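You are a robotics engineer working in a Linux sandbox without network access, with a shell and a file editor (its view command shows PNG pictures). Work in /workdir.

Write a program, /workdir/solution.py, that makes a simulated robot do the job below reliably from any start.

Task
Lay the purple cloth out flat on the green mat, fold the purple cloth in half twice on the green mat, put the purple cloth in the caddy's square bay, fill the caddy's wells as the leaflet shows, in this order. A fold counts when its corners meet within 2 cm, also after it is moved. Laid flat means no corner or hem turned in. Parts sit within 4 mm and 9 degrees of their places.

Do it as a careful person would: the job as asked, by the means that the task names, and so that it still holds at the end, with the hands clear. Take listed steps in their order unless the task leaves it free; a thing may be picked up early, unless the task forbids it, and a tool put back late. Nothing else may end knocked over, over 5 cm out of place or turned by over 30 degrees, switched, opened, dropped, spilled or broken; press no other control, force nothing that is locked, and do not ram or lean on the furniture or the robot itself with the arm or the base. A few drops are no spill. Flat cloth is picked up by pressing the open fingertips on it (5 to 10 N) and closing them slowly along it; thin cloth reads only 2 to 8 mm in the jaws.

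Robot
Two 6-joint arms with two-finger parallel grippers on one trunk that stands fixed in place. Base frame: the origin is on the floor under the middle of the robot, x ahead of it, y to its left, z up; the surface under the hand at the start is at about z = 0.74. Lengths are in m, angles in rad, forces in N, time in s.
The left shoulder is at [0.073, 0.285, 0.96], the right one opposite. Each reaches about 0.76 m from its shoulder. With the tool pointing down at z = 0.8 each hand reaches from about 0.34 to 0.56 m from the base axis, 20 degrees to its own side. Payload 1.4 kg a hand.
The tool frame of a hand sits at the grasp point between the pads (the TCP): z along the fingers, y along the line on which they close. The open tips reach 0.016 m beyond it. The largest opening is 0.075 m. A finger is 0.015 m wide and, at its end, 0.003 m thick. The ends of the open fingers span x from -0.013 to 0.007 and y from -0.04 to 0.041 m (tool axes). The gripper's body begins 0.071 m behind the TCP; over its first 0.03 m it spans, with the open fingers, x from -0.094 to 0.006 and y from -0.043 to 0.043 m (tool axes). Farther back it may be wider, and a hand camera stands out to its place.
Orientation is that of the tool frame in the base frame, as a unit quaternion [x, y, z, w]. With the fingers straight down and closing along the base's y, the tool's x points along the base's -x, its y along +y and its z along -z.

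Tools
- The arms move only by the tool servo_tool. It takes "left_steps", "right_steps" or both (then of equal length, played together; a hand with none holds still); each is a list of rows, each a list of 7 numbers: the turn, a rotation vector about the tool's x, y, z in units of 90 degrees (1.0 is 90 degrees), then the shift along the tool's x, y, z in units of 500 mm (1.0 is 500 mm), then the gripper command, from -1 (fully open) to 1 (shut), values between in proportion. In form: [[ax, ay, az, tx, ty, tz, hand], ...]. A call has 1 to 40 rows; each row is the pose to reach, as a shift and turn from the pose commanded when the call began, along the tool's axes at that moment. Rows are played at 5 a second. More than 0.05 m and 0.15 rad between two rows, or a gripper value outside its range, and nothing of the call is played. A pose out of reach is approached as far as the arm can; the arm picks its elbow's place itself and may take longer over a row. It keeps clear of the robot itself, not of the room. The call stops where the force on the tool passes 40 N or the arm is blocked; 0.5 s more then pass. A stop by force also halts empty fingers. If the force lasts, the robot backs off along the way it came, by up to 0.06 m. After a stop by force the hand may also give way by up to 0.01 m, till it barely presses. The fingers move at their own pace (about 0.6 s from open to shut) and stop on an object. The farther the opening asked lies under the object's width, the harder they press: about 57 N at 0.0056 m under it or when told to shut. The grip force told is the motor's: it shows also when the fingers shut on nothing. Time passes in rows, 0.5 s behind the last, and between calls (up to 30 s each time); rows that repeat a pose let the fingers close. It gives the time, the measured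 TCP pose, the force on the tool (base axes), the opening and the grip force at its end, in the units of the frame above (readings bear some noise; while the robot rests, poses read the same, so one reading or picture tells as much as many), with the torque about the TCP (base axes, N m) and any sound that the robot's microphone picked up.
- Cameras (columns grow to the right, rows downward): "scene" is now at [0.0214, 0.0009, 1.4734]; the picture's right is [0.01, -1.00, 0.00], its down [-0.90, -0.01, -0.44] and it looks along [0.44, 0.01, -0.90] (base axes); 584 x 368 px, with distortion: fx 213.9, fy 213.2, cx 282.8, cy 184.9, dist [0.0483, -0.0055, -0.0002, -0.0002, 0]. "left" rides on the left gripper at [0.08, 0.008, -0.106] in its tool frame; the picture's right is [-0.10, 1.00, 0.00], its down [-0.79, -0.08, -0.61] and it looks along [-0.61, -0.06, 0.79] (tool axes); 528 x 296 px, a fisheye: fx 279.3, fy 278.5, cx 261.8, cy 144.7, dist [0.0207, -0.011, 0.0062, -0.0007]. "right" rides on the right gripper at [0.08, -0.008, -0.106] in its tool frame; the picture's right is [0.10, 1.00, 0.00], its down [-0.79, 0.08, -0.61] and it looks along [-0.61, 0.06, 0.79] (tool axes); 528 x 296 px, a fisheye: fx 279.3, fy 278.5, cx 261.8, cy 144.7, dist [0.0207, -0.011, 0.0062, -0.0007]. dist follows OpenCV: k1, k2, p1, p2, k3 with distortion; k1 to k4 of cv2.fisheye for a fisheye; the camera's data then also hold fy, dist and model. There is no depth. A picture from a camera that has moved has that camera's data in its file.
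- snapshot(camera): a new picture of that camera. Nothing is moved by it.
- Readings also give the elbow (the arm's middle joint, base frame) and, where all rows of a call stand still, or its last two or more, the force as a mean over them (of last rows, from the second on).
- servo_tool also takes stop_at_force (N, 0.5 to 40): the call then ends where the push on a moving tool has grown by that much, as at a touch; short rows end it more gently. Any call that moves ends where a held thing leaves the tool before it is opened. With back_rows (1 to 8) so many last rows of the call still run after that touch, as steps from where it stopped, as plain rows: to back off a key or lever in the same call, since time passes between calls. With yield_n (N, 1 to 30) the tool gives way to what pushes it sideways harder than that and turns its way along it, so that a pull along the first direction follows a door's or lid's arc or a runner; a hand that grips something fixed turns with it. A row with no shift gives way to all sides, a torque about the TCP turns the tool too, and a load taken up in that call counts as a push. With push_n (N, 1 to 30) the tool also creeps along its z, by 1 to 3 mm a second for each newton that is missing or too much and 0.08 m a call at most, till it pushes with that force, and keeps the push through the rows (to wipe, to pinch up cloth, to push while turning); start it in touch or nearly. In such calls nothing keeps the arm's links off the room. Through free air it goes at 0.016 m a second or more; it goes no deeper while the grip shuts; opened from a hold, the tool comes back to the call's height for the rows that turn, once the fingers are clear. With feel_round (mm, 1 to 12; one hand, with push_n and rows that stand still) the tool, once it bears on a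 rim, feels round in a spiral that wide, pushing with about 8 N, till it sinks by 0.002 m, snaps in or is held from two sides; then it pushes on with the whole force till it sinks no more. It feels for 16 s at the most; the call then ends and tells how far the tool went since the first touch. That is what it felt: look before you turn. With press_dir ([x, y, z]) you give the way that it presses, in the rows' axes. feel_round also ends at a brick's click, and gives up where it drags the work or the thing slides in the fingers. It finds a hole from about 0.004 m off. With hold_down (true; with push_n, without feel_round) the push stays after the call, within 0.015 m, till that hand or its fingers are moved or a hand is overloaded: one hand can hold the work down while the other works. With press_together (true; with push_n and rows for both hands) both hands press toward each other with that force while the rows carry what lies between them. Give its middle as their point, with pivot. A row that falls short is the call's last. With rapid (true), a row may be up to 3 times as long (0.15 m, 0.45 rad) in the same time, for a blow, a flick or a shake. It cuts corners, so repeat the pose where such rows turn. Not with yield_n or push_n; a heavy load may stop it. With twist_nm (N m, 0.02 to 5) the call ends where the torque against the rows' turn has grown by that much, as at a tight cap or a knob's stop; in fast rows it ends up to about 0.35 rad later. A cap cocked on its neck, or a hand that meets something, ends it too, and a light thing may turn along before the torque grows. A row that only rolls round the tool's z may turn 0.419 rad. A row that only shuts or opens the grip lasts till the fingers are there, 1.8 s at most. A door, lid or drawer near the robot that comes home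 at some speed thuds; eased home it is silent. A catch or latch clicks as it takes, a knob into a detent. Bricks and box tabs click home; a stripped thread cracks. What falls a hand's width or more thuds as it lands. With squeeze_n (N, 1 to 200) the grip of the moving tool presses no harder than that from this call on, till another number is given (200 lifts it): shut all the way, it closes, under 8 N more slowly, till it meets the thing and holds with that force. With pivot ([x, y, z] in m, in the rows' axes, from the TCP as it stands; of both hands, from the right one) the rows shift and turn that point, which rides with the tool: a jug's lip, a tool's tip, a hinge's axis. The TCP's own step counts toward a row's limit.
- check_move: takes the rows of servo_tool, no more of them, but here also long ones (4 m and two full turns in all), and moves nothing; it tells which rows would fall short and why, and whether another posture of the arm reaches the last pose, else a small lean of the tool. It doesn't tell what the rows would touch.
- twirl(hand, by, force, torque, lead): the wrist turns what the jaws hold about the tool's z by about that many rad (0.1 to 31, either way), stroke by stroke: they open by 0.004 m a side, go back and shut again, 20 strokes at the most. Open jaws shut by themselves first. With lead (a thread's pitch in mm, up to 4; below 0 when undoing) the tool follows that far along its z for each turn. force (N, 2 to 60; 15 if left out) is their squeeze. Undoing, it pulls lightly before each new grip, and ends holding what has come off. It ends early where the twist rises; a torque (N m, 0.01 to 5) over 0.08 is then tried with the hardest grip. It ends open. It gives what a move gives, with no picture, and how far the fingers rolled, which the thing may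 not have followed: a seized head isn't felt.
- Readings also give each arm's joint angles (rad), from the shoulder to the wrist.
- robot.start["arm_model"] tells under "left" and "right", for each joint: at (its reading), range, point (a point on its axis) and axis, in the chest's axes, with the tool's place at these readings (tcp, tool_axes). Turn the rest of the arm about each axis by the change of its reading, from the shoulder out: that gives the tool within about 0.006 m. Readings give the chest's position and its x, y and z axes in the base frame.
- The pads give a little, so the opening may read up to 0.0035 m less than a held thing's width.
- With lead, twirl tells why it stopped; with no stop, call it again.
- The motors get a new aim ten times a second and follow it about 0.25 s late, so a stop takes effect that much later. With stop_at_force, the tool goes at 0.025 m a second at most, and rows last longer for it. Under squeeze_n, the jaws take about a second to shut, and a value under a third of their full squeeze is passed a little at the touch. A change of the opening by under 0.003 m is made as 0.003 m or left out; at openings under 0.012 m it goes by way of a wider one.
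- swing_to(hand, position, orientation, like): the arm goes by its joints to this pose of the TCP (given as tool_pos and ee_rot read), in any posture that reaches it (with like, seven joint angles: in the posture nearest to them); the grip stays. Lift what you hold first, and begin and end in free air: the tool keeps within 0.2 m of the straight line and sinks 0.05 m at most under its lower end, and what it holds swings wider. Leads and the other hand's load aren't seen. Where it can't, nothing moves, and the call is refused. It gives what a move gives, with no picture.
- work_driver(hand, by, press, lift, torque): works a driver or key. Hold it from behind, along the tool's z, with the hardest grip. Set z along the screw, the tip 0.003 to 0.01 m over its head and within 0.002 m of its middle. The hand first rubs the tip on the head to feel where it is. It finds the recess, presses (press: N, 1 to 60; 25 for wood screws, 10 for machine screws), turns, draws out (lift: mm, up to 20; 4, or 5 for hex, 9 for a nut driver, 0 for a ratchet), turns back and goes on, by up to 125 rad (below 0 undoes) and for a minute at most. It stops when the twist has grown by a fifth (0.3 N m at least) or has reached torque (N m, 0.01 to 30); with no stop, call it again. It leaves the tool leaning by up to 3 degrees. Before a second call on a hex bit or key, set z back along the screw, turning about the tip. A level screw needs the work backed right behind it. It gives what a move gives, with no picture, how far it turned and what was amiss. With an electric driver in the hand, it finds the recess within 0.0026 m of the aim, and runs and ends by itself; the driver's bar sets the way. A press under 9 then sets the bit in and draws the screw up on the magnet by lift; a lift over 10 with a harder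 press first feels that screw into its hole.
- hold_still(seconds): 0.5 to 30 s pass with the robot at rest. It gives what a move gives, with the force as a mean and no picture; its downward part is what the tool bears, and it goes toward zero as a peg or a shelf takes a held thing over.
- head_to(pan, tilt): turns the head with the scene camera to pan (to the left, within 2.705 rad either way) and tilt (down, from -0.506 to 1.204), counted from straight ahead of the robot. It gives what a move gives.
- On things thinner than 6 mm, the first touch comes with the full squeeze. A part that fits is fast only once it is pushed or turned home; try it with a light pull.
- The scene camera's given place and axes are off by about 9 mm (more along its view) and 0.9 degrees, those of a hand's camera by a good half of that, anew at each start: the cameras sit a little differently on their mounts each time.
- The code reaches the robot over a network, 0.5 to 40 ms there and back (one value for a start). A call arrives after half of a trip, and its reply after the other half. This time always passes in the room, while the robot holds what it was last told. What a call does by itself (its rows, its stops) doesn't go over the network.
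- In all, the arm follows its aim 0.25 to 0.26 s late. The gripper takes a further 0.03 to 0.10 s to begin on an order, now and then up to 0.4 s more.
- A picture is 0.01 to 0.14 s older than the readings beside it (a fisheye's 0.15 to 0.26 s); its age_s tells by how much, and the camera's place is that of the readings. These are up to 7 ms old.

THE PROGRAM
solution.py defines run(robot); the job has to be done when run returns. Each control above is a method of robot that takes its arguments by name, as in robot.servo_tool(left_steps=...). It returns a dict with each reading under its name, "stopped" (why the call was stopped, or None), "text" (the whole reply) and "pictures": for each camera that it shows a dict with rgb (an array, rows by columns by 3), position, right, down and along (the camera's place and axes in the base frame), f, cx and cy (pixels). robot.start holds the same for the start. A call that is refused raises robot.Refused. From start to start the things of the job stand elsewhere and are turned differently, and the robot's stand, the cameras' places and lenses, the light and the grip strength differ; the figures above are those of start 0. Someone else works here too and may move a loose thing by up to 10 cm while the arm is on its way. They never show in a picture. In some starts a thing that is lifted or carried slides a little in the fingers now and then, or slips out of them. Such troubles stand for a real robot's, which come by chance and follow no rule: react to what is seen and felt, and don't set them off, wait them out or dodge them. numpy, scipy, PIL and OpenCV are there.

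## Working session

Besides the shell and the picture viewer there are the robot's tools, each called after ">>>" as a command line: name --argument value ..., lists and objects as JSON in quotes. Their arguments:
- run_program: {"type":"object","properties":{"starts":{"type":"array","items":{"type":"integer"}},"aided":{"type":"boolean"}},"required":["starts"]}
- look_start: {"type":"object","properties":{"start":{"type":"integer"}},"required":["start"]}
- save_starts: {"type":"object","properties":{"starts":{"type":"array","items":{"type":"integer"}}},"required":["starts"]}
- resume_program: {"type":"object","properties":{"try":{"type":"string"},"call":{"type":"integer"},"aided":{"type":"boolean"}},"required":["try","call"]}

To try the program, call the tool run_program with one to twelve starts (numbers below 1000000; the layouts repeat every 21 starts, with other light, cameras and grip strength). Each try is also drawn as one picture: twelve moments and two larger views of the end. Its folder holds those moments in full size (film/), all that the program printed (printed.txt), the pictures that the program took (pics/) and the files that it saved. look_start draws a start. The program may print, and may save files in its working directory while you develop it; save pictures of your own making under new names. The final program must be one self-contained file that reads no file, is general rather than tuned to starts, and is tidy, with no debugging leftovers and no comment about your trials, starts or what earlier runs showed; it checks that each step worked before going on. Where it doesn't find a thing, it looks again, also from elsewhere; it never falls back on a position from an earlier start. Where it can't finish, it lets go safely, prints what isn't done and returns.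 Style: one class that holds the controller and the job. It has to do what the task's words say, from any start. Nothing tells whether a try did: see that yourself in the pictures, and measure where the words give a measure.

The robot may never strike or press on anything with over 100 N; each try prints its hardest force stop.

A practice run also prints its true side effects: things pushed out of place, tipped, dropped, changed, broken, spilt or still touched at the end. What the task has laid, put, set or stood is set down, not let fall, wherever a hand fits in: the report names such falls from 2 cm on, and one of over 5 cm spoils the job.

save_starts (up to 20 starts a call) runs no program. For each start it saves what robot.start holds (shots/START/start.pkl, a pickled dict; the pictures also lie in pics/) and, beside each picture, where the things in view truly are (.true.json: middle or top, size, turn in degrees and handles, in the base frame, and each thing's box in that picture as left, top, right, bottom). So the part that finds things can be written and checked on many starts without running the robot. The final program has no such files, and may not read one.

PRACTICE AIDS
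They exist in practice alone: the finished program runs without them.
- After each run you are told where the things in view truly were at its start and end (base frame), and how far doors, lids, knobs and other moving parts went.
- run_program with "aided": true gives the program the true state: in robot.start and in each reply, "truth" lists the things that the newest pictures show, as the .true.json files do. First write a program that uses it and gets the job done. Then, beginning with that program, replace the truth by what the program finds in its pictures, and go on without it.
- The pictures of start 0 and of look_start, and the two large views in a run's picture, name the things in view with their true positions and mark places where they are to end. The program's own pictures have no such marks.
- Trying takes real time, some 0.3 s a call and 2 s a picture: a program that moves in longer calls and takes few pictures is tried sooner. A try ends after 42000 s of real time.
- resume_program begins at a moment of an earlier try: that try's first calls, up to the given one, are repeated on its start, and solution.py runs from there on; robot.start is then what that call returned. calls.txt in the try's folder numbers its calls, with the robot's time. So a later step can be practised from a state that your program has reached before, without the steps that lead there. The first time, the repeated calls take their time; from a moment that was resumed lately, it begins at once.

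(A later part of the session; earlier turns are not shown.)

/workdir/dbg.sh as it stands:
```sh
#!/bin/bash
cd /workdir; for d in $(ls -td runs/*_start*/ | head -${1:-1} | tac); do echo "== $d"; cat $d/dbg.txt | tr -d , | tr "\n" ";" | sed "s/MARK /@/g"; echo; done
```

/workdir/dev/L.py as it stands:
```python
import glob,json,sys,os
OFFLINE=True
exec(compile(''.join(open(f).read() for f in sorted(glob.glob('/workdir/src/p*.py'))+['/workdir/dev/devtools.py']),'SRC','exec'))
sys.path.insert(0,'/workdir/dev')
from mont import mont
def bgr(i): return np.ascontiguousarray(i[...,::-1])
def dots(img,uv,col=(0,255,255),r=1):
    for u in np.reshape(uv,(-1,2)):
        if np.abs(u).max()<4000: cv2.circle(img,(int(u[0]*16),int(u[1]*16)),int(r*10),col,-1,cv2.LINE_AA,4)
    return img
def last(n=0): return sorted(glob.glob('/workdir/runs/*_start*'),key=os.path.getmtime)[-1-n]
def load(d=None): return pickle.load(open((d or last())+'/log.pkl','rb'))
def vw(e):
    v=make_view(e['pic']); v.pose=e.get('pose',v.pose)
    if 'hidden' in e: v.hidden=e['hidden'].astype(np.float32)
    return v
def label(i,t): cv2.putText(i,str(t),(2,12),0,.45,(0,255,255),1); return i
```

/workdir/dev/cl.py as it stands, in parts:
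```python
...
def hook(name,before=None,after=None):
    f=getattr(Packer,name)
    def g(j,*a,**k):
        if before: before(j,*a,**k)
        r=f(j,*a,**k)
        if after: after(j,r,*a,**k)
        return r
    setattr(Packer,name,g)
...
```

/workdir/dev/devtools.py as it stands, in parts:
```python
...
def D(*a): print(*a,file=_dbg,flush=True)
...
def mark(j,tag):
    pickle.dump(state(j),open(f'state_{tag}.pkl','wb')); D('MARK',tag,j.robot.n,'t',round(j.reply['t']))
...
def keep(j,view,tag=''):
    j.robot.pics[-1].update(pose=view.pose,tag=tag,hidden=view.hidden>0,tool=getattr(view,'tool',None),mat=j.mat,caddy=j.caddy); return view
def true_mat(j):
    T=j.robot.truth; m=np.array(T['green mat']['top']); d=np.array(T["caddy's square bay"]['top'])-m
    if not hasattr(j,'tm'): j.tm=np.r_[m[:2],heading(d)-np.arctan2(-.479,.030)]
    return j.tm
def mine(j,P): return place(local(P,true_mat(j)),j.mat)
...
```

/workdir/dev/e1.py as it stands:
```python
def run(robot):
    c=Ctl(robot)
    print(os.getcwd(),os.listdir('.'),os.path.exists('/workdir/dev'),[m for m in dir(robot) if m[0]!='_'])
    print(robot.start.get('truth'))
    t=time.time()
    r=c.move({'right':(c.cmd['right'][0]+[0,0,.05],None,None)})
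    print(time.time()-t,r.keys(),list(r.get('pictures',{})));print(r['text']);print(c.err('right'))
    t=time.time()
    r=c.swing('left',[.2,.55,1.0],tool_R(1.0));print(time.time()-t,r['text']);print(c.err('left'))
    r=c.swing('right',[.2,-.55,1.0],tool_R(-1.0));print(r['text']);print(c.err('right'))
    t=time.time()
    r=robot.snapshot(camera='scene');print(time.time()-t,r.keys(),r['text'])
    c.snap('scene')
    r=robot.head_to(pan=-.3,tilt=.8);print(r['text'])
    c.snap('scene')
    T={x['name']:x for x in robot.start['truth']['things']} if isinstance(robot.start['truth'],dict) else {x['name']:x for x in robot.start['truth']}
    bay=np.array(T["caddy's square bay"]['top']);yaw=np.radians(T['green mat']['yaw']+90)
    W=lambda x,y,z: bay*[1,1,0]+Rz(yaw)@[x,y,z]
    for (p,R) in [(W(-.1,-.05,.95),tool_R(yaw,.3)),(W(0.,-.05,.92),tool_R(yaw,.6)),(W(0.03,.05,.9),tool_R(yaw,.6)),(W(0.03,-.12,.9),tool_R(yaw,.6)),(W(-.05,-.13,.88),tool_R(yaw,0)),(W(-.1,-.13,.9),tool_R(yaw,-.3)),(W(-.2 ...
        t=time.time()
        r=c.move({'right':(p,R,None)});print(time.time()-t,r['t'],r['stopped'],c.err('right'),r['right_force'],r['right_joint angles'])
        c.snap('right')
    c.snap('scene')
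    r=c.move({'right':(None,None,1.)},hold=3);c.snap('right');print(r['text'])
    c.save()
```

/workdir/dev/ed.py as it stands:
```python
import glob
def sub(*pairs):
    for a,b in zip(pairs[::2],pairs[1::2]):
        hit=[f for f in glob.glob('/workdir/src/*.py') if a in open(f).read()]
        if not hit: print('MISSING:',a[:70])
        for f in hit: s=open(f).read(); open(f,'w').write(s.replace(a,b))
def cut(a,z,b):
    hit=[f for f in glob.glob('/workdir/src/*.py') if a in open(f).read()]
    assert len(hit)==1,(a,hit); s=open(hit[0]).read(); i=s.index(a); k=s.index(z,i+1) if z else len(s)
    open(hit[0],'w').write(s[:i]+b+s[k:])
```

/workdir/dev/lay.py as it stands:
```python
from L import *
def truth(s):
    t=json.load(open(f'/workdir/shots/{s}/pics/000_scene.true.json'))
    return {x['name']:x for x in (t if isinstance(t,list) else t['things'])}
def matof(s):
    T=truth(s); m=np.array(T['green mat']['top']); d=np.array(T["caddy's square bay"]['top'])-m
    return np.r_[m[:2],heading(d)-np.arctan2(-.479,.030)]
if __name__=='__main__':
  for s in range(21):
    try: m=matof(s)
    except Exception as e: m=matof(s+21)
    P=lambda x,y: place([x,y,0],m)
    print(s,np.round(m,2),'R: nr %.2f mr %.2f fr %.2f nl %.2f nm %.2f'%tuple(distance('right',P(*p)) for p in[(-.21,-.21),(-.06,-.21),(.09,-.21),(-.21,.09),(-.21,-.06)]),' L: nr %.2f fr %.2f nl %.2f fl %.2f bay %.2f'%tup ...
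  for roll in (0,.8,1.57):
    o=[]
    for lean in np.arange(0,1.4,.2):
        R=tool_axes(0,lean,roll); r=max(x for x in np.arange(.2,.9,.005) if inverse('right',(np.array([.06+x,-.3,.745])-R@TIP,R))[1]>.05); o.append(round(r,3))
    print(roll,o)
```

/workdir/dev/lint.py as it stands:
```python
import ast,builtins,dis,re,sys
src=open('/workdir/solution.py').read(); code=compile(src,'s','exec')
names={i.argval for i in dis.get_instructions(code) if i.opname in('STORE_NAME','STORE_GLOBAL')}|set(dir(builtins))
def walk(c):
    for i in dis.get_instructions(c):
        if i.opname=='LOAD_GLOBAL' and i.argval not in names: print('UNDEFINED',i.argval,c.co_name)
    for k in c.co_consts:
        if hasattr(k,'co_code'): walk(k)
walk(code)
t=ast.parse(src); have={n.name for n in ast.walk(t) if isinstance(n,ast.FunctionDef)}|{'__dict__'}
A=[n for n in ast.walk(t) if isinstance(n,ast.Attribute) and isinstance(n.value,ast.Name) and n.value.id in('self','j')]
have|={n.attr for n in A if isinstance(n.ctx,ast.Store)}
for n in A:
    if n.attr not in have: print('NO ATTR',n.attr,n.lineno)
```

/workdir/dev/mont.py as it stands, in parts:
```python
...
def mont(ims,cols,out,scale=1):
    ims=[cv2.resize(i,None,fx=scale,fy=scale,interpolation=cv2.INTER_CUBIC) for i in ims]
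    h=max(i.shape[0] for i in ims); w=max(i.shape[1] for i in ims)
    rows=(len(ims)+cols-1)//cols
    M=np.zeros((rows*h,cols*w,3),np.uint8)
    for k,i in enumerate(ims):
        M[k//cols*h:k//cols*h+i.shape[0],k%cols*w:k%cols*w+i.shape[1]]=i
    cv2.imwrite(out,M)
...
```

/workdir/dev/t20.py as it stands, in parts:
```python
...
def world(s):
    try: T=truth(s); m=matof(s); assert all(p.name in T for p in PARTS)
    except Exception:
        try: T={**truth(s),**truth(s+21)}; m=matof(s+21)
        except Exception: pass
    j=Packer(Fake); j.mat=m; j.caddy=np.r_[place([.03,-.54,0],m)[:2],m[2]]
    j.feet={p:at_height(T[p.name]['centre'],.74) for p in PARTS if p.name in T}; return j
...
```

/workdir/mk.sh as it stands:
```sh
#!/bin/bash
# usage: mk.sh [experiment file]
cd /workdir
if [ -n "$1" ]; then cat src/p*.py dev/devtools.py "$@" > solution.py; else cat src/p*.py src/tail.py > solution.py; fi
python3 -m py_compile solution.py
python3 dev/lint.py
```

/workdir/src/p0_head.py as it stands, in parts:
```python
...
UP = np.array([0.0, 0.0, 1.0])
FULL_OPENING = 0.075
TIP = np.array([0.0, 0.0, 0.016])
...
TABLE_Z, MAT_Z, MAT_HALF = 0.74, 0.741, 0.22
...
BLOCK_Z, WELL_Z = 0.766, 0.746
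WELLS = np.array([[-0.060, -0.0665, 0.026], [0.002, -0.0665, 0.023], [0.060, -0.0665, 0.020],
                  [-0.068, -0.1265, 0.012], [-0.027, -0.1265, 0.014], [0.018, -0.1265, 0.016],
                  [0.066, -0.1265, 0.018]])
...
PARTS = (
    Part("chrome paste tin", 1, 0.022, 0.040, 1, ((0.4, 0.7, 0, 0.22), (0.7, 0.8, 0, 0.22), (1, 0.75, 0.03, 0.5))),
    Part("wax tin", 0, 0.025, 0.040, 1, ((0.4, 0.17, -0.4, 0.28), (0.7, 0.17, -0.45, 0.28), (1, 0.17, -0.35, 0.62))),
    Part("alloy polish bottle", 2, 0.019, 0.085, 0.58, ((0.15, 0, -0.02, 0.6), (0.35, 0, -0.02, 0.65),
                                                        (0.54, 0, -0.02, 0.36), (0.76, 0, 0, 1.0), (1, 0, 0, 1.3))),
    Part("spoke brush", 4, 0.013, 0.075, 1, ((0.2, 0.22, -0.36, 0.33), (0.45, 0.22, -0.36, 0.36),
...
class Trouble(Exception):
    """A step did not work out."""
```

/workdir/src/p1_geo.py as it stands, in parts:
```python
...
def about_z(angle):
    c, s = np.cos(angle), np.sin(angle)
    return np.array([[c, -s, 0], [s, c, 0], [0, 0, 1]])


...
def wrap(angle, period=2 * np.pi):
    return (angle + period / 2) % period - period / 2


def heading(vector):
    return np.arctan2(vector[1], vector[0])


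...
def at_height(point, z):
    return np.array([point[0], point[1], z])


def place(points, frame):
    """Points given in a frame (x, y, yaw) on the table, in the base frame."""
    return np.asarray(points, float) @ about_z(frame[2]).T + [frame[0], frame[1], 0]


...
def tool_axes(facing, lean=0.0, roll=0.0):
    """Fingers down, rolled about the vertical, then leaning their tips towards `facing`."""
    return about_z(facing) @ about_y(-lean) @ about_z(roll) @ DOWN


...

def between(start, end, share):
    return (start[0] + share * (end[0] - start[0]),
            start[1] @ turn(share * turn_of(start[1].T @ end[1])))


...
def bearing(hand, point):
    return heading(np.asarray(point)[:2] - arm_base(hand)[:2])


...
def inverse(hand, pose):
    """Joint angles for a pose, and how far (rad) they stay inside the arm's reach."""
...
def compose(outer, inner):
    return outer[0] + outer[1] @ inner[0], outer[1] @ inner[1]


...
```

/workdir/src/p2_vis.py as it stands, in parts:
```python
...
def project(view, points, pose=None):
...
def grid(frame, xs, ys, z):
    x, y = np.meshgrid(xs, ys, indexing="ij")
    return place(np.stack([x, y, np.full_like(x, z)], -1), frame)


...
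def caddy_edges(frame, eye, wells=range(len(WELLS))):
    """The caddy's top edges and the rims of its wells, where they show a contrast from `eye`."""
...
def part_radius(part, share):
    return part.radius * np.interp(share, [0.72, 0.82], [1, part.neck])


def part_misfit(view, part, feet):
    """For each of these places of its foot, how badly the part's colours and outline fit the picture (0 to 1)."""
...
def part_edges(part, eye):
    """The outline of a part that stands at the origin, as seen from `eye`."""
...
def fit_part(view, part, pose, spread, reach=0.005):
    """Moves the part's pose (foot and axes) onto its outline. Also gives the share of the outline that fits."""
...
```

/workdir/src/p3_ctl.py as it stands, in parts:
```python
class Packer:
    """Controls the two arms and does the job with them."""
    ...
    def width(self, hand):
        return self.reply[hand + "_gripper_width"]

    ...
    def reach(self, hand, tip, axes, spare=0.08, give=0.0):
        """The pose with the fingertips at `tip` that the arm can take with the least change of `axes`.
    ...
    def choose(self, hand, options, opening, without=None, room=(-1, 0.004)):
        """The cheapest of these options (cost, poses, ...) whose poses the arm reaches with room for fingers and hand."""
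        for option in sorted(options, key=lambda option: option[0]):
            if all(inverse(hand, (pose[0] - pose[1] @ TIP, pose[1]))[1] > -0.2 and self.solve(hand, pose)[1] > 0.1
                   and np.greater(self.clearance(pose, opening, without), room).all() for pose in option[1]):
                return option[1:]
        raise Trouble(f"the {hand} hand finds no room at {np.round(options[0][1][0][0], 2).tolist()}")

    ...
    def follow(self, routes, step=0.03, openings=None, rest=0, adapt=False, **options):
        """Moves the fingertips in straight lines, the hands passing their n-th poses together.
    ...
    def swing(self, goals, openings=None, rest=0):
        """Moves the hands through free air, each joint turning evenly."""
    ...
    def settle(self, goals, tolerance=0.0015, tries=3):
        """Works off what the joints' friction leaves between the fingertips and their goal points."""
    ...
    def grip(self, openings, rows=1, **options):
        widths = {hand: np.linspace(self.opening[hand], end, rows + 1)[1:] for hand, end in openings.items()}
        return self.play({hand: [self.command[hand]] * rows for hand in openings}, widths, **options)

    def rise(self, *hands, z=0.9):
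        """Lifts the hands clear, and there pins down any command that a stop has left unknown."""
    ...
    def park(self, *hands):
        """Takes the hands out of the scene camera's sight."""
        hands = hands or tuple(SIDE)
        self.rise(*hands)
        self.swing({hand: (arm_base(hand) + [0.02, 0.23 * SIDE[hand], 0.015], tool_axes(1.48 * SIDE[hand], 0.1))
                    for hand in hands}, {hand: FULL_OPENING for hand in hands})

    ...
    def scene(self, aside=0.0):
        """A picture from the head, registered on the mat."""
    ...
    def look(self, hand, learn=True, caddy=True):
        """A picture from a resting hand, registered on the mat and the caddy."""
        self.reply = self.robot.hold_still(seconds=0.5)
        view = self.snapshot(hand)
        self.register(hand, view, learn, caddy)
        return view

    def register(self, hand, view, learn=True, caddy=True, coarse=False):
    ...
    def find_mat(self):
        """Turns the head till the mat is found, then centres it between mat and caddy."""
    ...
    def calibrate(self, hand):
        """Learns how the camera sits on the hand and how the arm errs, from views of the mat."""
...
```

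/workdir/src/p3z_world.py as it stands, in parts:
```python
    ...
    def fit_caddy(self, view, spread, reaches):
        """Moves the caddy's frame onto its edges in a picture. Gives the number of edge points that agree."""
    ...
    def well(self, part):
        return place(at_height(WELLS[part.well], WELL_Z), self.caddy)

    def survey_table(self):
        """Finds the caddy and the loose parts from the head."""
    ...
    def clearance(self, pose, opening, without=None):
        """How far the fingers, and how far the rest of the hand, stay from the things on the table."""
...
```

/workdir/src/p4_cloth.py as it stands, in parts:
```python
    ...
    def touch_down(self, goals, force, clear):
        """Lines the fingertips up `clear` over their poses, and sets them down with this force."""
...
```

View /workdir/view/a.png

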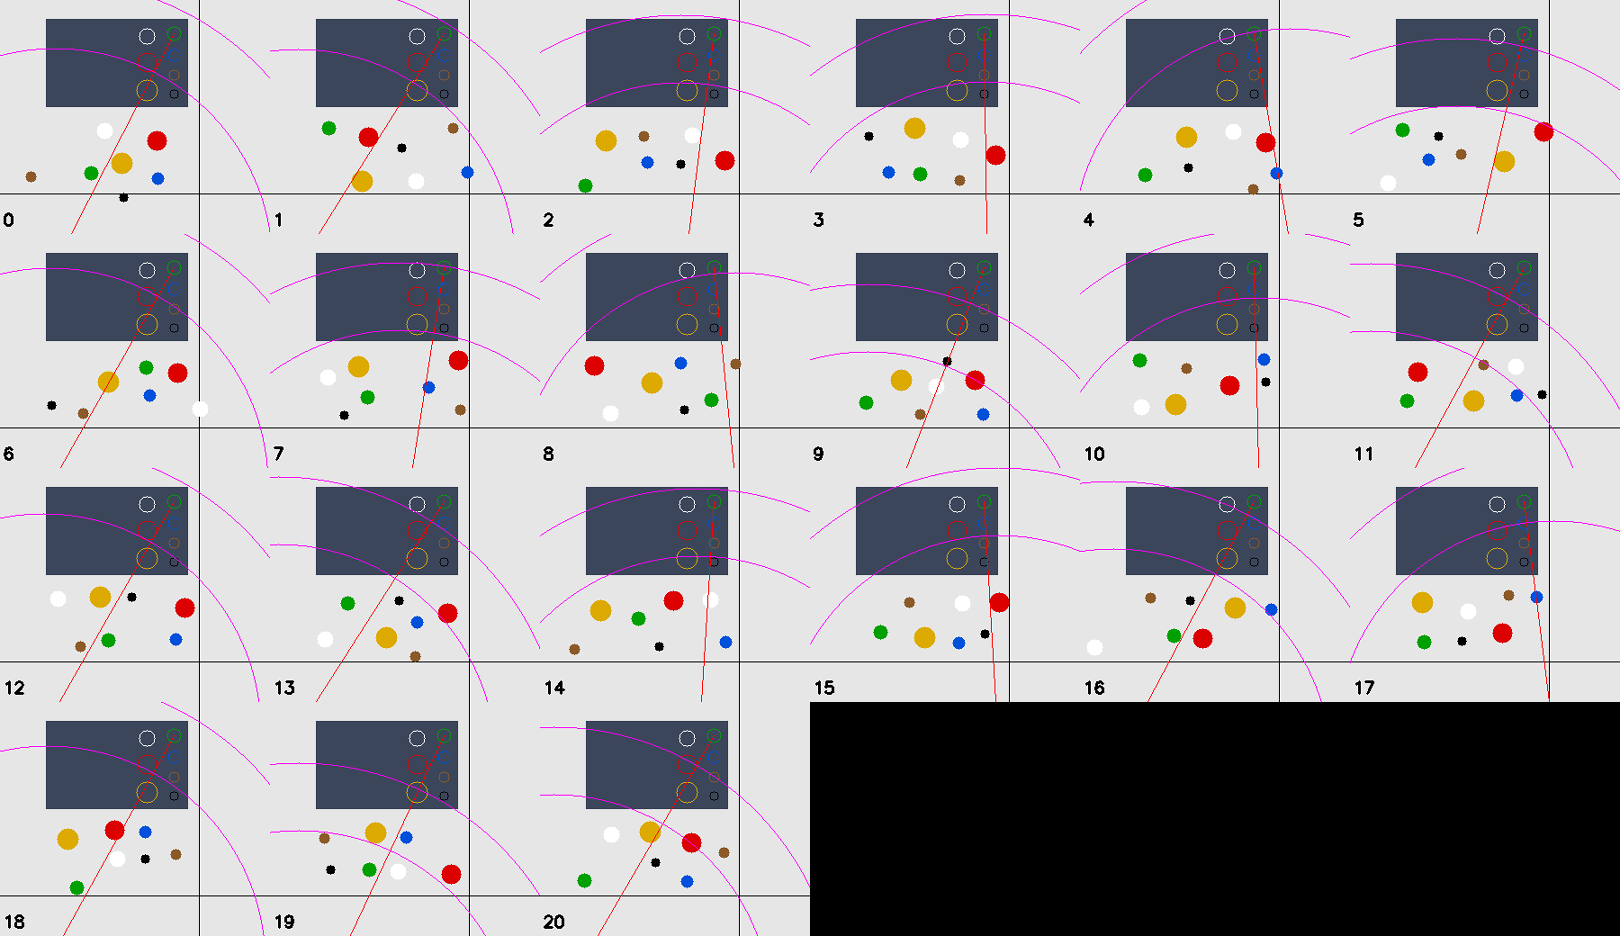

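```bash
cd /workdir; cat > src/p5_parts.py <<'E'

    # ---- Filling the wells -------------------------------------------------------------
    def plan_hold(self, part, foot, height, lean, play):
        """The roomiest pose, with its cost, in which the right hand holds a part that stands at `foot`."""
        opening, options = 2 * (part.radius + play), []
        for swivel in np.arange(-1.8, 1.81, 0.15):
            pose = holding_pose(foot, height, bearing("right", foot) + swivel, lean)
            if inverse("right", (pose[0] - pose[1] @ TIP, pose[1]))[1] > -0.1:
                fingers, body = self.clearance(pose, opening, part)
                cost = 0.15 * abs(swivel) + 60 * max(0.008 - fingers, 0) + 30 * max(0.02 - body, 0)
                options.append((cost, [pose, (pose[0] + 0.03 * UP, pose[1])], cost))
        poses, cost = self.choose("right", options, opening, part, (0.002, 0.004))
        return cost, poses[0]

    def plan_move(self, part, start, end):
        """The poses in which the right hand takes a part at `start` and sets it down upright at `end`."""
        body = (0.72 if part.neck < 1 else 0.9) * part.height
        heights = [(0, max(body - 0.01, 0.033))] + [(0.5, part.height - 0.005)] * (part.neck < 1)
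        grips = sorted((extra + abs(lean - 0.15), height, lean) for extra, height in heights for lean in np.arange(0, 1.21, 0.05))
        best = np.inf, None
        for cost, height, lean in grips:
            if cost < best[0]:
                with suppress(Trouble):
                    (setting, last), (taking, first) = (self.plan_hold(part, foot, height, lean, play)
                                                        for foot, play in ((end, 0.004), (start, 0.01)))
                    best = min(best, (cost + setting + taking, (first, last)), key=lambda plan: plan[0])
        return best[1]
E
cd dev; python3 - <<'E'
from ed import *
sub('''def between(start''','''def holding_pose(foot, height, facing, lean):
    """The fingertips' pose with the pads round an upright part, this high over its foot."""
    axes = tool_axes(facing, lean)
    return foot + height * UP + axes @ [0.003, 0, 0.01], axes


def between(start''',
'''raise Trouble(f"the {hand} hand finds no room at {np.round(options[0][1][0][0], 2).tolist()}")''','''raise Trouble(f"the {hand} hand has no pose with enough room")''')
E
cat > t22.py <<'E'
from t20 import *
for s in range(21):
    j=world(s); o=[]; t=time.time()
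    for p in [PARTS[i] for i in (1,0,2,3,4,5,6)]:
        w=j.well(p); f=j.feet[p]; r=j.plan_move(p,f,w+.006*UP)
        if r: 
            a,b=r; o.append('%.2f/%d/%+.1f/%d,%d'%(np.arccos(-a[1][2,2]),1e3*(a[0][2]-.74),wrap(heading(a[1][:,1])-np.pi/2-bearing('right',f)),1e3*j.clearance(a,2*p.radius+.02,p)[1],1e3*j.clearance(b,2*p.radius+.008,p)[1]))
        else: o.append('NONE')
        j.feet[p]=w
    print(s,*o,'%.0fs'%(time.time()-t))
E
python3 t22.py
```

```text
0 0.15/22/-0.0/31,47 0.15/22/-0.0/37,67 0.35/40/-0.0/34,61 0.15/47/-0.0/55,70 0.15/22/-0.5/30,40 0.45/37/-0.8/44,33 0.30/44/-0.0/41,54 1s
1 0.15/22/-0.2/45,68 0.25/22/-0.0/37,68 0.45/40/-0.0/43,63 0.30/47/-0.0/54,75 0.15/22/-0.0/48,40 0.60/37/-0.0/44,19 0.45/44/-0.0/42,48 1s
2 0.15/22/-0.0/37,42 0.25/22/-0.0/41,43 0.50/40/-0.0/43,54 0.15/47/-0.0/48,66 0.20/22/-0.0/26,47 0.50/37/-0.0/44,32 0.35/44/-0.0/42,52 1s
3 0.15/22/-0.0/38,41 0.25/22/-0.0/38,47 0.50/40/-0.0/36,54 0.15/47/-0.0/55,65 0.20/22/-0.0/28,47 0.50/37/-0.0/44,30 0.30/44/-0.0/41,54 1s
4 0.15/22/-0.0/50,44 0.15/22/-0.0/29,55 0.15/40/-0.0/40,40 0.10/47/-0.0/43,62 0.15/22/-0.0/40,40 0.15/37/-0.0/42,35 0.15/44/-0.0/39,57 1s
5 0.25/22/-0.0/46,57 0.50/22/-0.0/58,55 0.70/41/-0.0/43,27 0.45/47/-0.0/40,85 0.25/22/-0.2/19,49 0.80/65/-0.0/30,27 0.60/44/-0.0/42,41 1s
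6 0.15/22/-0.0/38,53 0.15/22/-0.0/30,64 0.25/40/-0.0/40,49 0.15/47/-0.0/55,71 0.00/23/-0.0/48,39 0.35/37/+0.1/24,35 0.20/44/-0.0/40,53 1s
7 0.15/22/+0.1/27,42 0.35/22/-0.0/19,51 0.60/41/-0.0/34,40 0.30/47/-0.0/54,60 0.15/22/-0.0/31,41 0.70/38/-0.0/44,22 0.50/44/-0.0/42,46 1s
8 0.15/22/-0.0/29,51 0.15/22/-0.0/47,53 0.15/40/-0.0/40,41 0.15/47/-0.0/55,66 0.20/22/+0.6/27,47 0.15/37/-0.0/42,38 0.15/44/-0.0/39,57 1s
9 0.45/22/-0.0/24,36 0.70/23/-1.1/18,26 0.95/71/-0.0/39,22 0.70/47/-0.0/54,23 0.50/22/-0.0/50,43 NONE 0.85/45/-0.0/43,28 1s
10 0.15/22/-0.0/29,50 0.15/22/-0.0/39,57 0.35/40/-0.0/41,67 0.15/47/-0.0/55,61 0.20/22/-0.0/28,46 0.35/37/-0.0/43,41 0.15/44/-0.0/39,56 1s
11 0.40/22/-0.0/48,31 0.65/23/+1.3/30,31 0.85/42/-0.6/17,13 0.80/48/-0.0/53,31 0.50/22/+0.9/22,30 NONE 0.85/45/-0.0/43,27 1s
12 0.15/22/-0.0/39,68 0.15/22/-0.0/35,71 0.35/40/-0.0/41,60 0.20/47/-0.0/55,72 0.15/22/-0.0/35,41 0.50/37/-0.5/44,32 0.35/44/-0.0/42,52 1s
13 0.30/22/-0.0/40,45 0.50/22/+0.9/19,32 0.75/41/-0.0/43,28 0.60/47/-0.0/54,26 0.45/22/-0.2/21,30 0.90/66/-0.0/56,22 0.75/45/-0.0/43,33 1s
14 0.15/22/-0.0/41,44 0.30/22/-0.0/32,36 0.55/41/-0.0/30,47 0.20/47/-0.0/55,69 0.25/22/-0.0/47,49 0.55/37/-0.0/44,24 0.40/44/-0.0/42,50 1s
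15 0.15/22/-0.0/27,41 0.15/22/-0.0/32,55 0.40/40/-0.0/41,67 0.15/47/-0.0/54,65 0.25/22/+0.3/21,49 0.40/37/-0.0/44,39 0.20/44/-0.0/40,57 1s
16 0.25/22/-0.0/31,56 0.45/22/+0.4/29,42 0.70/41/+0.4/43,30 0.50/47/-0.0/46,72 0.35/22/-0.0/33,28 0.85/66/-0.0/63,29 0.65/45/-0.0/42,38 1s
17 0.15/22/-0.0/41,43 0.15/22/-0.0/33,55 0.30/40/-0.0/41,58 0.15/47/-0.0/40,61 0.20/22/-0.0/39,42 0.25/37/-0.0/42,43 0.15/44/-0.0/39,57 1s
18 0.15/22/-0.0/35,46 0.15/22/-0.0/23,51 0.35/40/-0.0/40,61 0.15/47/-0.0/48,63 0.15/22/-0.2/23,40 0.45/37/-1.1/44,35 0.30/44/-0.0/41,53 1s
19 0.65/23/+0.1/20,18 0.90/24/-0.0/14,14 NONE 0.90/48/-0.0/35,27 0.70/23/-0.0/42,20 NONE 1.15/78/-0.0/25,19 1s
20 0.40/22/-0.0/23,49 0.65/23/+0.3/19,38 0.85/42/+0.1/22,21 0.65/47/-0.0/22,64 0.50/22/-0.0/36,35 NONE 0.85/45/-0.0/43,28 1s
```

```bash
cd /workdir; cat >> src/p5_parts.py <<'E'

    def spot_part(self, view, part):
        """Refines a loose part's place in a hand picture. Tells whether it still stands about there."""
        steps = np.arange(-0.016, 0.0161, 0.002)
        feet = grid((*self.feet[part][:2], 0), steps, steps, TABLE_Z).reshape(-1, 3)
        misfit = part_misfit(view, part, feet)
        (foot, _), share = fit_part(view, part, (feet[misfit.argmin()], np.eye(3)), [0.004] * 2 + [1e-4] * 4)
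        view.quality = misfit.min(), share
        if misfit.min() > 0.45 or share < 0.4:
            return False
        self.feet[part] = foot
        return True

    def take_part(self, part):
        """Lifts a loose part. Gives its pose as counted from the fingertips, and the hand's axes at its well."""
        hand, opening = "right", 2 * (part.radius + 0.01)
        (tip, axes), _ = self.plan_move(part, self.feet[part], self.well(part) + 0.004 * UP)
        self.rise(hand, z=0.875)
        self.swing({hand: self.reach(hand, at_height(tip - 0.11 * axes[:, 2], 0.87), axes)}, {hand: FULL_OPENING})
        if not self.spot_part(self.look(hand), part):
            raise Trouble(f"the {part.name} is not where it was seen")
        (tip, axes), (_, seating) = self.plan_move(part, self.feet[part], self.well(part) + 0.004 * UP)
        self.follow({hand: [(at_height(tip, 0.855), axes)]}, openings={hand: opening}, adapt=True)
        self.touch_down({hand: (tip, axes)}, 0, TABLE_Z + part.height + 0.012 - tip[2])
        self.settle({hand: tip}, 0.0015, 2)
        self.grip({hand: 0.0}, squeeze_n=25)
        if abs(self.width(hand) - 2 * part_radius(part, (tip[2] - TABLE_Z) / part.height)) > 0.008:
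            raise Trouble(f"the fingers missed the {part.name}")
        tip, axes = self.pose(hand)
        upright = about_z(heading(axes[:, 1]) - np.pi / 2)
        foot = self.feet[part] + upright[:, 1] * ((tip - self.feet[part]) @ upright[:, 1])
        return (axes.T @ (foot - tip), axes.T @ upright), seating

    def line_up(self, part, held):
        """Looks at the held part and its well together. Gives its pose in the hand, and the way to the well."""
        hand = "right"
        view = self.look(hand, learn=False, caddy=False)
        view.count = self.fit_caddy(view, 0.004, (12, 6, 3))
        self.register(hand, view)
        tool = view.tool[0] + view.tool[1] @ TIP, view.tool[1]
        (foot, axes), view.share = fit_part(view, part, compose(tool, held), [0.003, 0.001, 0.002, 0.01, 0.04, 1e-4])
        view.part = foot, axes
        self.last_view = view
        return (tool[1].T @ (foot - tool[0]), tool[1].T @ axes), self.well(part) - foot

    def seat_part(self, part, held, axes):
        hand, well = "right", self.well(part)
        tip, taking = self.pose(hand)
        self.follow({hand: [(tip + 0.112 * UP, taking), (at_height(well, 0.852) - axes @ held[0], axes),
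                            (at_height(well, BLOCK_Z + 0.025) - axes @ held[0], axes)]}, adapt=True)
        for clear in (0.008, 0.006):
            held, way = self.line_up(part, held)
            seated = self.pose(hand)[0] + way
            over = seated + (BLOCK_Z - WELL_Z + clear) * UP
            if np.linalg.norm(over - self.pose(hand)[0]) > 0.006:
                self.follow({hand: [(over, axes)]}, 0.012)
            self.settle({hand: over}, 0.0007)
        axes = self.pose(hand)[1]
        self.follow({hand: [(seated + 0.01 * UP, axes)]}, 0.004)
        self.note("down", seated)
        if self.pose(hand)[0][2] > seated[2] + 0.015:
            self.play({hand: [self.command[hand]] * 2}, push_n=8, feel_round=6)
            self.note("felt", seated)
        else:
            self.follow({hand: [(at_height(self.pose(hand)[0], seated[2]), axes)]}, 0.004)
            self.note("in", seated)
        self.grip({hand: self.width(hand) + 0.01})
        self.follow({hand: [(at_height(self.pose(hand)[0], WELL_Z + part.height + 0.015), axes)]}, 0.01, adapt=True)
E
cat > dev/pa.py <<'E'
def TP(j,p): 
    t=j.robot.truth[p.name]; return at_height(mine(j,t['centre']),t['foot_top_z'][0]),t['tilt']
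def TW(j,p):
    T=j.robot.truth; c=T['caddy']
    if not hasattr(j,'c0'): j.c0=c['yaw']
    return place(at_height(WELLS[p.well],WELL_Z),np.r_[mine(j,c['centre'])[:2],j.mat[2]+np.radians(c['yaw']-j.c0)])
def ii(v): return '(%s)'%' '.join('%.0f'%(1e3*x) for x in v)
def note(j,tag,seated): D(tag,ii(j.pose('right')[0]-seated),'F%.0f'%j.reply['right_force'][2],*([l[:150] for l in j.reply['text'].split('\n') if 'fe' in l[:30] or 'touch' in l] if tag=='felt' else []))
Packer.note=note
hook('spot_part',after=lambda j,r,v,p: D('\n#'+p.name[:5],'q%.2f %.2f'%v.quality,ii((j.feet[p]-TP(j,p)[0])[:2])))
def _lu(j,r,p,held):
    v=j.last_view; keep(j,v,'XL'+p.name[:5]); j.robot.pics[-1].update(part=v.part,k=PARTS.index(p),held=held,filled=list(j.filled),feet={PARTS.index(q):f for q,f in j.feet.items()}); P,tilt=TP(j,p)
    D('n%d s%.1f'%(v.count,v.share),'way',ii(r[1][:2]),'err',ii(r[1]-(TW(j,p)-P)),'t%d'%tilt)
hook('line_up',after=_lu)
E
cat > dev/e40.py <<'E'
def experiment(j):
    j.park(); j.find_mat(); j.calibrate('right'); j.survey_table(); true_mat(j); mark(j,'cal')
    for p in PARTS:
        if j.plan_move(p,j.feet[p],j.well(p)+.004*UP) is None: D('noplan',p.name); continue
        held,axes=j.take_part(p); D('l%.2f w%.0f'%(np.arccos(-axes[2,2]),1e3*j.width('right')))
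        j.seat_part(p,held,axes); j.filled.append(p.well); j.feet[p]=j.well(p)
        keep(j,j.look('right'),'XA'+p.name[:5]); P,t=TP(j,p); D('END',ii(P-TW(j,p)),t)
    j.park(); j.scene()
E
./mk.sh dev/cl.py dev/pa.py dev/e40.py
```

```text
(no output)
```

>>> run_program --starts '[4,0,13]' --aided true

```text
start 4: the program ran to its end; ended at 161 s after 130 calls; force stops 0; side effects: none; picture: runs/065_start4/film.png
truly, at the start (base frame, m): purple cloth middle [0.485, 0.067, 0.749], its own corners [[0.561, -0.01, 0.762], [0.322, 0.151, 0.766], [0.375, 0.129, 0.748], [0.656, 0.061, 0.743]], 43% lying open; green mat top [0.604, 0.336, 0.741], turned -104.0 degrees; caddy's square bay top [0.519, -0.136, 0.745], turned -104.0 degrees; wax tin middle [0.35, -0.135, 0.76], turned 37.0 degrees; chrome paste tin middle [0.296, -0.302, 0.76], turned -45.0 degrees; alloy polish bottle middle [0.336, -0.237, 0.782], turned -118.0 degrees; touch-up paint bottle middle [0.283, -0.121, 0.77], turned 80.0 degrees; visor spray bottle middle [0.225, -0.309, 0.785], turned 80.0 degrees; saddle soap bottle middle [0.289, -0.025, 0.78], turned -131.0 degrees; spoke brush middle [0.202, -0.25, 0.777], turned 137.0 degrees; caddy middle [0.504, -0.195, 0.755], turned -104.0 degrees
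truly, at the end (base frame, m): purple cloth middle [0.485, 0.067, 0.749], its own corners [[0.561, -0.01, 0.762], [0.322, 0.151, 0.766], [0.375, 0.129, 0.748], [0.656, 0.061, 0.743]], 43% lying open; green mat top [0.604, 0.336, 0.741], turned -104.0 degrees; wax tin middle [0.341, -0.145, 0.76], turned 39.0 degrees; chrome paste tin middle [0.487, -0.261, 0.774], turned -49.0 degrees; alloy polish bottle middle [0.561, -0.255, 0.784], turned -166.0 degrees; touch-up paint bottle middle [0.283, -0.121, 0.77], turned 80.0 degrees; visor spray bottle middle [0.225, -0.309, 0.785], turned 80.0 degrees; saddle soap bottle middle [0.289, -0.025, 0.78], turned -131.0 degrees; spoke brush middle [0.202, -0.25, 0.777], turned 137.0 degrees; caddy middle [0.504, -0.195, 0.755], turned -104.0 degrees

start 0: the program ran to its end; ended at 324 s after 243 calls; force stops 1, the hardest at 40 N; side effects: none; picture: runs/065_start0/film.png
truly, at the start (base frame, m): purple cloth middle [0.394, -0.103, 0.749], its own corners [[0.497, -0.137, 0.762], [0.211, -0.103, 0.766], [0.267, -0.099, 0.748], [0.549, -0.03, 0.743]], 43% lying open; green mat top [0.376, 0.191, 0.741], turned -77.0 degrees; caddy's square bay top [0.517, -0.268, 0.745], turned -77.0 degrees; wax tin middle [0.316, -0.39, 0.76], turned 96.0 degrees; chrome paste tin middle [0.383, -0.455, 0.76], turned -109.0 degrees; alloy polish bottle middle [0.378, -0.337, 0.782], turned -143.0 degrees; touch-up paint bottle middle [0.245, -0.412, 0.77], turned -130.0 degrees; visor spray bottle middle [0.303, -0.475, 0.785], turned 6.0 degrees; saddle soap bottle middle [0.279, -0.329, 0.78], turned 141.0 degrees; spoke brush middle [0.241, -0.201, 0.777], turned -31.0 degrees; caddy middle [0.531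, -0.327, 0.755], turned -77.0 degrees
truly, at the end (base frame, m): wax tin middle [0.488, -0.404, 0.765], turned 101.0 degrees; chrome paste tin middle [0.553, -0.394, 0.774], turned -97.0 degrees; alloy polish bottle middle [0.606, -0.379, 0.787], turned -146.0 degrees; touch-up paint bottle middle [0.496, -0.467, 0.775], turned -127.0 degrees; visor spray bottle middle [0.578, -0.445, 0.79], turned 26.0 degrees; saddle soap bottle middle [0.627, -0.434, 0.785], turned -163.0 degrees; spoke brush middle [0.508, -0.436, 0.778], turned -74.0 degrees; orange t-shirt middle [0.146, 0.535, 0.778], its own corners (two of the hem, then the upper outer ends) [[0.075, 0.517, 0.741], [0.141, 0.547, 0.741], [0.22, 0.455, 0.741], [0.078, 0.604, 0.741]], the middle of its top edge [0.225, 0.543, 0.747], 19% lying open; folded yellow t-shirt middle [0.369, 0.599, 0.771], turned -75.0 degrees; folded blue t-shirt middle [0.382, 0.594, 0.75], turned -78.0 degrees

start 13: the program ran to its end; ended at 310 s after 245 calls; force stops 0; side effects: none; picture: runs/065_start13/film.png
truly, at the start (base frame, m): purple cloth middle [0.466, -0.227, 0.749], its own corners [[0.565, -0.271, 0.762], [0.284, -0.21, 0.766], [0.341, -0.21, 0.748], [0.628, -0.17, 0.744]], 42% lying open; green mat top [0.499, 0.062, 0.741], turned -82.0 degrees; caddy's square bay top [0.593, -0.408, 0.745], turned -82.0 degrees; wax tin middle [0.367, -0.499, 0.76], turned 136.0 degrees; chrome paste tin middle [0.439, -0.627, 0.76], turned 69.0 degrees; alloy polish bottle middle [0.345, -0.366, 0.782], turned -81.0 degrees; touch-up paint bottle middle [0.451, -0.516, 0.77], turned -21.0 degrees; visor spray bottle middle [0.41, -0.563, 0.785], turned -87.0 degrees; saddle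 soap bottle middle [0.43, -0.404, 0.78], turned 171.0 degrees; spoke brush middle [0.334, -0.569, 0.777], turned 102.0 degrees
truly, at the end (base frame, m): purple cloth middle [0.466, -0.227, 0.749], its own corners [[0.565, -0.271, 0.762], [0.284, -0.21, 0.766], [0.341, -0.21, 0.748], [0.628, -0.17, 0.744]], 42% lying open; caddy's square bay top [0.593, -0.408, 0.745], turned -82.0 degrees; wax tin middle [0.551, -0.542, 0.765], turned 140.0 degrees; chrome paste tin middle [0.613, -0.535, 0.765], turned 35.0 degrees; alloy polish bottle middle [0.669, -0.527, 0.787], turned -89.0 degrees; touch-up paint bottle middle [0.55, -0.603, 0.775], turned -25.0 degrees; visor spray bottle middle [0.638, -0.592, 0.79], turned -60.0 degrees; saddle soap bottle middle [0.684, -0.584, 0.785], turned 166.0 degrees; spoke brush middle [0.591, -0.598, 0.782], turned 113.0 degrees; orange t-shirt middle [0.303, 0.427, 0.778], its own corners (two of the hem, then the upper outer ends) [[0.231, 0.416, 0.741], [0.299, 0.44, 0.741], [0.369, 0.34, 0.741], [0.242, 0.503, 0.741]], the middle of its top edge [0.383, 0.427, 0.747], 19% lying open
```

```bash
cd /workdir; ./dbg.sh 3 | sed 's/;#/\n#/g'
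```

```text
== runs/065_start4/
@cal 23 t 35;
#chrom q0.25 0.60 (2 -1);l0.15 w42;n59 s0.6 way (4 -2) err (-3 -1 4) t1;n70 s0.6 way (1 -0) err (-3 -0 3) t1;down (-4 -0 13) F5;in (-4 -0 13) F11;END (-1 -1 -6) 36;
#wax t q0.18 0.58 (0 0);l0.15 w49;!65 4 (right hand): the held thing left the tool;n109 s0.1 way (78 -112) err (-10 -11 -102) t0;n81 s0.2 way (5 2) err (-84 103 -37) t0;down (-3 1 8) F1;in (-5 1 -2) F1;END (-89 100 -6) 0;
#alloy q0.25 0.54 (1 0);l0.15 w36;n47 s0.6 way (5 -1) err (-2 -0 1) t1;n43 s0.7 way (-0 1) err (-3 -0 2) t1;down (0 1 15) F7;felt (-1 1 15) F10 the right tool went since the first touch: [-0.002 -0.0012 0.0001];END (15 19 8) 80;!118  r:meet the robot's body; short by 0.029 m an;
#spoke q0.33 0.63 (1 1);!121  r:meet the robot's body; short by 0.018 m an;!122  r:meet the robot's body; short by 0.014 m an;!123  r:meet the robot's body; short by 0.033 m an;!124  r:meet the robot's body; short by 0.013 m an;!125  r:meet the robot's body; short by 0.035 m an;EXC Trouble('the fingers missed the spoke brush') ['experiment:1606' 'take_part:1477'];@end 126 t 158;
== runs/065_start13/
@cal 23 t 32;
#chrom q0.33 0.46 (-0 -1);l0.50 w43;n76 s0.6 way (-0 -2) err (-4 1 0) t0;n74 s0.6 way (-1 -0) err (-5 1 1) t1;down (3 -1 17) F1;!49  r:the arm is stretched; short by 0.0 m and 0;felt (9 -4 -2) F2;END (0 -0 -1) 0;
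#wax t q0.14 0.52 (1 -2);l0.30 w48;n59 s0.7 way (4 -1) err (-3 1 1) t0;n69 s0.7 way (2 -2) err (-2 1 1) t1;down (-0 1 16) F2;!80  r:the arm can't take that pose from this pos;felt (4 -0 -5) F11 the right tool went since the first touch: [-0.0011 0.0019 -0.0022];END (-0 2 -1) 0;!87  r:meet the robot's body; short by 0.015 m an;
#alloy q0.26 0.62 (-1 1);l0.75 w36;n37 s0.6 way (2 -6) err (-2 1 -2) t1;n43 s0.6 way (2 -1) err (-3 1 -2) t2;down (1 0 11) F-1;in (1 0 -1) F-0;END (-1 -0 -1) 0;
#spoke q0.16 0.58 (0 -2);l0.60 w25;n56 s0.6 way (2 1) err (-3 1 -1) t1;n49 s0.7 way (1 -1) err (-1 1 -1) t0;down (1 -2 11) F1;in (2 -2 1) F0;END (1 -0 -1) 0;
#touch q0.19 0.49 (3 -2);l0.45 w20;n44 s0.7 way (1 -5) err (-3 1 -0) t0;n52 s0.5 way (-1 1) err (-3 1 0) t0;down (1 -1 9) F0;in (2 0 -1) F2;END (-2 0 -1) 0;
#saddl q0.21 0.56 (1 -1);l0.90 w19;n3 s0.7 way (6 -3) err (-1 1 -1) t0;n5 s0.6 way (3 -2) err (-0 1 -2) t2;down (2 -1 9) F-0;in (3 -0 1) F1;END (-1 1 -1) 0;
#visor q0.24 0.56 (3 -3);l0.75 w29;n15 s0.6 way (12 -0) err (-2 -0 -2) t0;n10 s0.5 way (1 -5) err (-4 -3 -1) t0;down (1 -1 18) F0;!233  r:the arm is stretched; short by 0.0 m and 0;felt (7 -0 -1) F1;END (1 -0 -1) 0;@end 241 t 307;
== runs/065_start0/
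@cal 23 t 33;
#chrom q0.22 0.47 (1 -2);l0.15 w43;n73 s0.5 way (1 -0) err (-4 1 3) t2;n61 s0.5 way (1 -1) err (-3 0 4) t0;down (-2 0 13) F6;in (-2 1 13) F6;END (3 -3 -3) 46;
#wax t q0.23 0.59 (0 -0);l0.15 w49;n63 s0.6 way (1 2) err (-2 0 1) t0;n63 s0.6 way (1 -2) err (-1 -0 2) t1;down (-1 0 7) F-0;in (-1 2 -3) F-0;END (-2 1 -1) 0;
#alloy q0.16 0.42 (0 0);l0.35 w36;n49 s0.6 way (2 -0) err (-2 0 0) t1;n56 s0.5 way (7 -1) err (-0 -0 -0) t2;down (0 0 18) F3;!108  r:the arm can't take that pose from this pos;felt (1 3 -4) F8 the right tool went since the first touch: [-0.0027 0.0012 -0.0012];END (-1 -1 -1) 0;!115  r:meet the robot's body; short by 0.006 m an;
#spoke q0.17 0.49 (0 0);l0.20 w24;n36 s0.5 way (2 -5) err (-1 -0 -4) t2;n43 s0.6 way (2 1) err (2 0 -0) t2;down (-2 0 16) F8;!139 2 (right hand): it sank and bears again or is held from two sides;felt (-25 7 1) F-1 the right tool went since the first touch: [-0.0234 0.0066 -0.0162];END (-31 10 15) 89;
#touch q0.20 0.51 (-2 -2);l0.15 w21;n48 s0.4 way (0 -1) err (-4 3 1) t1;n43 s0.6 way (-1 0) err (-5 3 1) t1;down (-2 -1 18) F5;!169 2 (right hand): it sank and bears again or is held from two sides;felt (2 -5 -2) F1 the right tool went since the first touch: [0.0033 -0.0037 -0.0199];END (-3 -0 -1) 0;
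#saddl q0.18 0.41 (2 -3);l0.50 w32;n29 s0.5 way (2 2) err (-5 -2 -1) t1;n24 s0.5 way (2 1) err (-5 -3 -1) t1;down (2 -0 19) F2;!200  r:the arm is stretched; short by 0.0 m and 0;felt (4 3 -1) F6 the right tool went since the first touch: [0.001 -0.0002 0.0002];!202 2 (right hand): the force on the tool passed its limit at 40 N (the readings are from after the stop);END (-1 -1 -1) 0;
#visor q0.15 0.48 (1 -1);l0.35 w29;n24 s0.4 way (3 -3) err (-4 -1 -1) t0;n21 s0.5 way (1 -2) err (-5 -1 0) t1;down (-0 2 18) F6;!231 2 (right hand): it sank and bears again or is held from two sides;felt (3 0 -1) F0 the right tool went since the first touch: [0.003 -0.0008 -0.0196];END (-3 0 -1) 0;@end 239 t 321;
```

```bash
cd /workdir/dev; cat > t23.py <<'E'
from lay import *
ims=[]
for d,k in [('065_start4',1),('065_start0',1),('065_start0',9),('065_start0',11),('065_start13',5),('065_start13',11)]:
    e=[e for e in load('/workdir/runs/'+d) if e.get('tag','').startswith('XL')][k]; v=vw(e); p=PARTS[e['k']]
    im=cv2.resize((255*(bgr(v.rgb)/255)**.6).astype(np.uint8),None,fx=2,fy=2,interpolation=cv2.INTER_CUBIC)
    for kind,P,_ in caddy_edges(e['caddy'],v.pose[0],[i for i in range(7) if i not in e['filled']]): dots(im,project(v,P)*2+.5,(0,255,255),1.5)
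    f,R=e['part']
    for kind,P,_ in part_edges(p,R.T@(v.pose[0]-f)): dots(im,project(v,f+P[::2]@R.T)*2+.5,(0,0,255),1.5)
    ims.append(label(np.ascontiguousarray(im[::-1,::-1][:,140:920]),d))
mont(ims,2,'/workdir/view/a.png',1)
E
python3 t23.py
```

```text
(no output)
```

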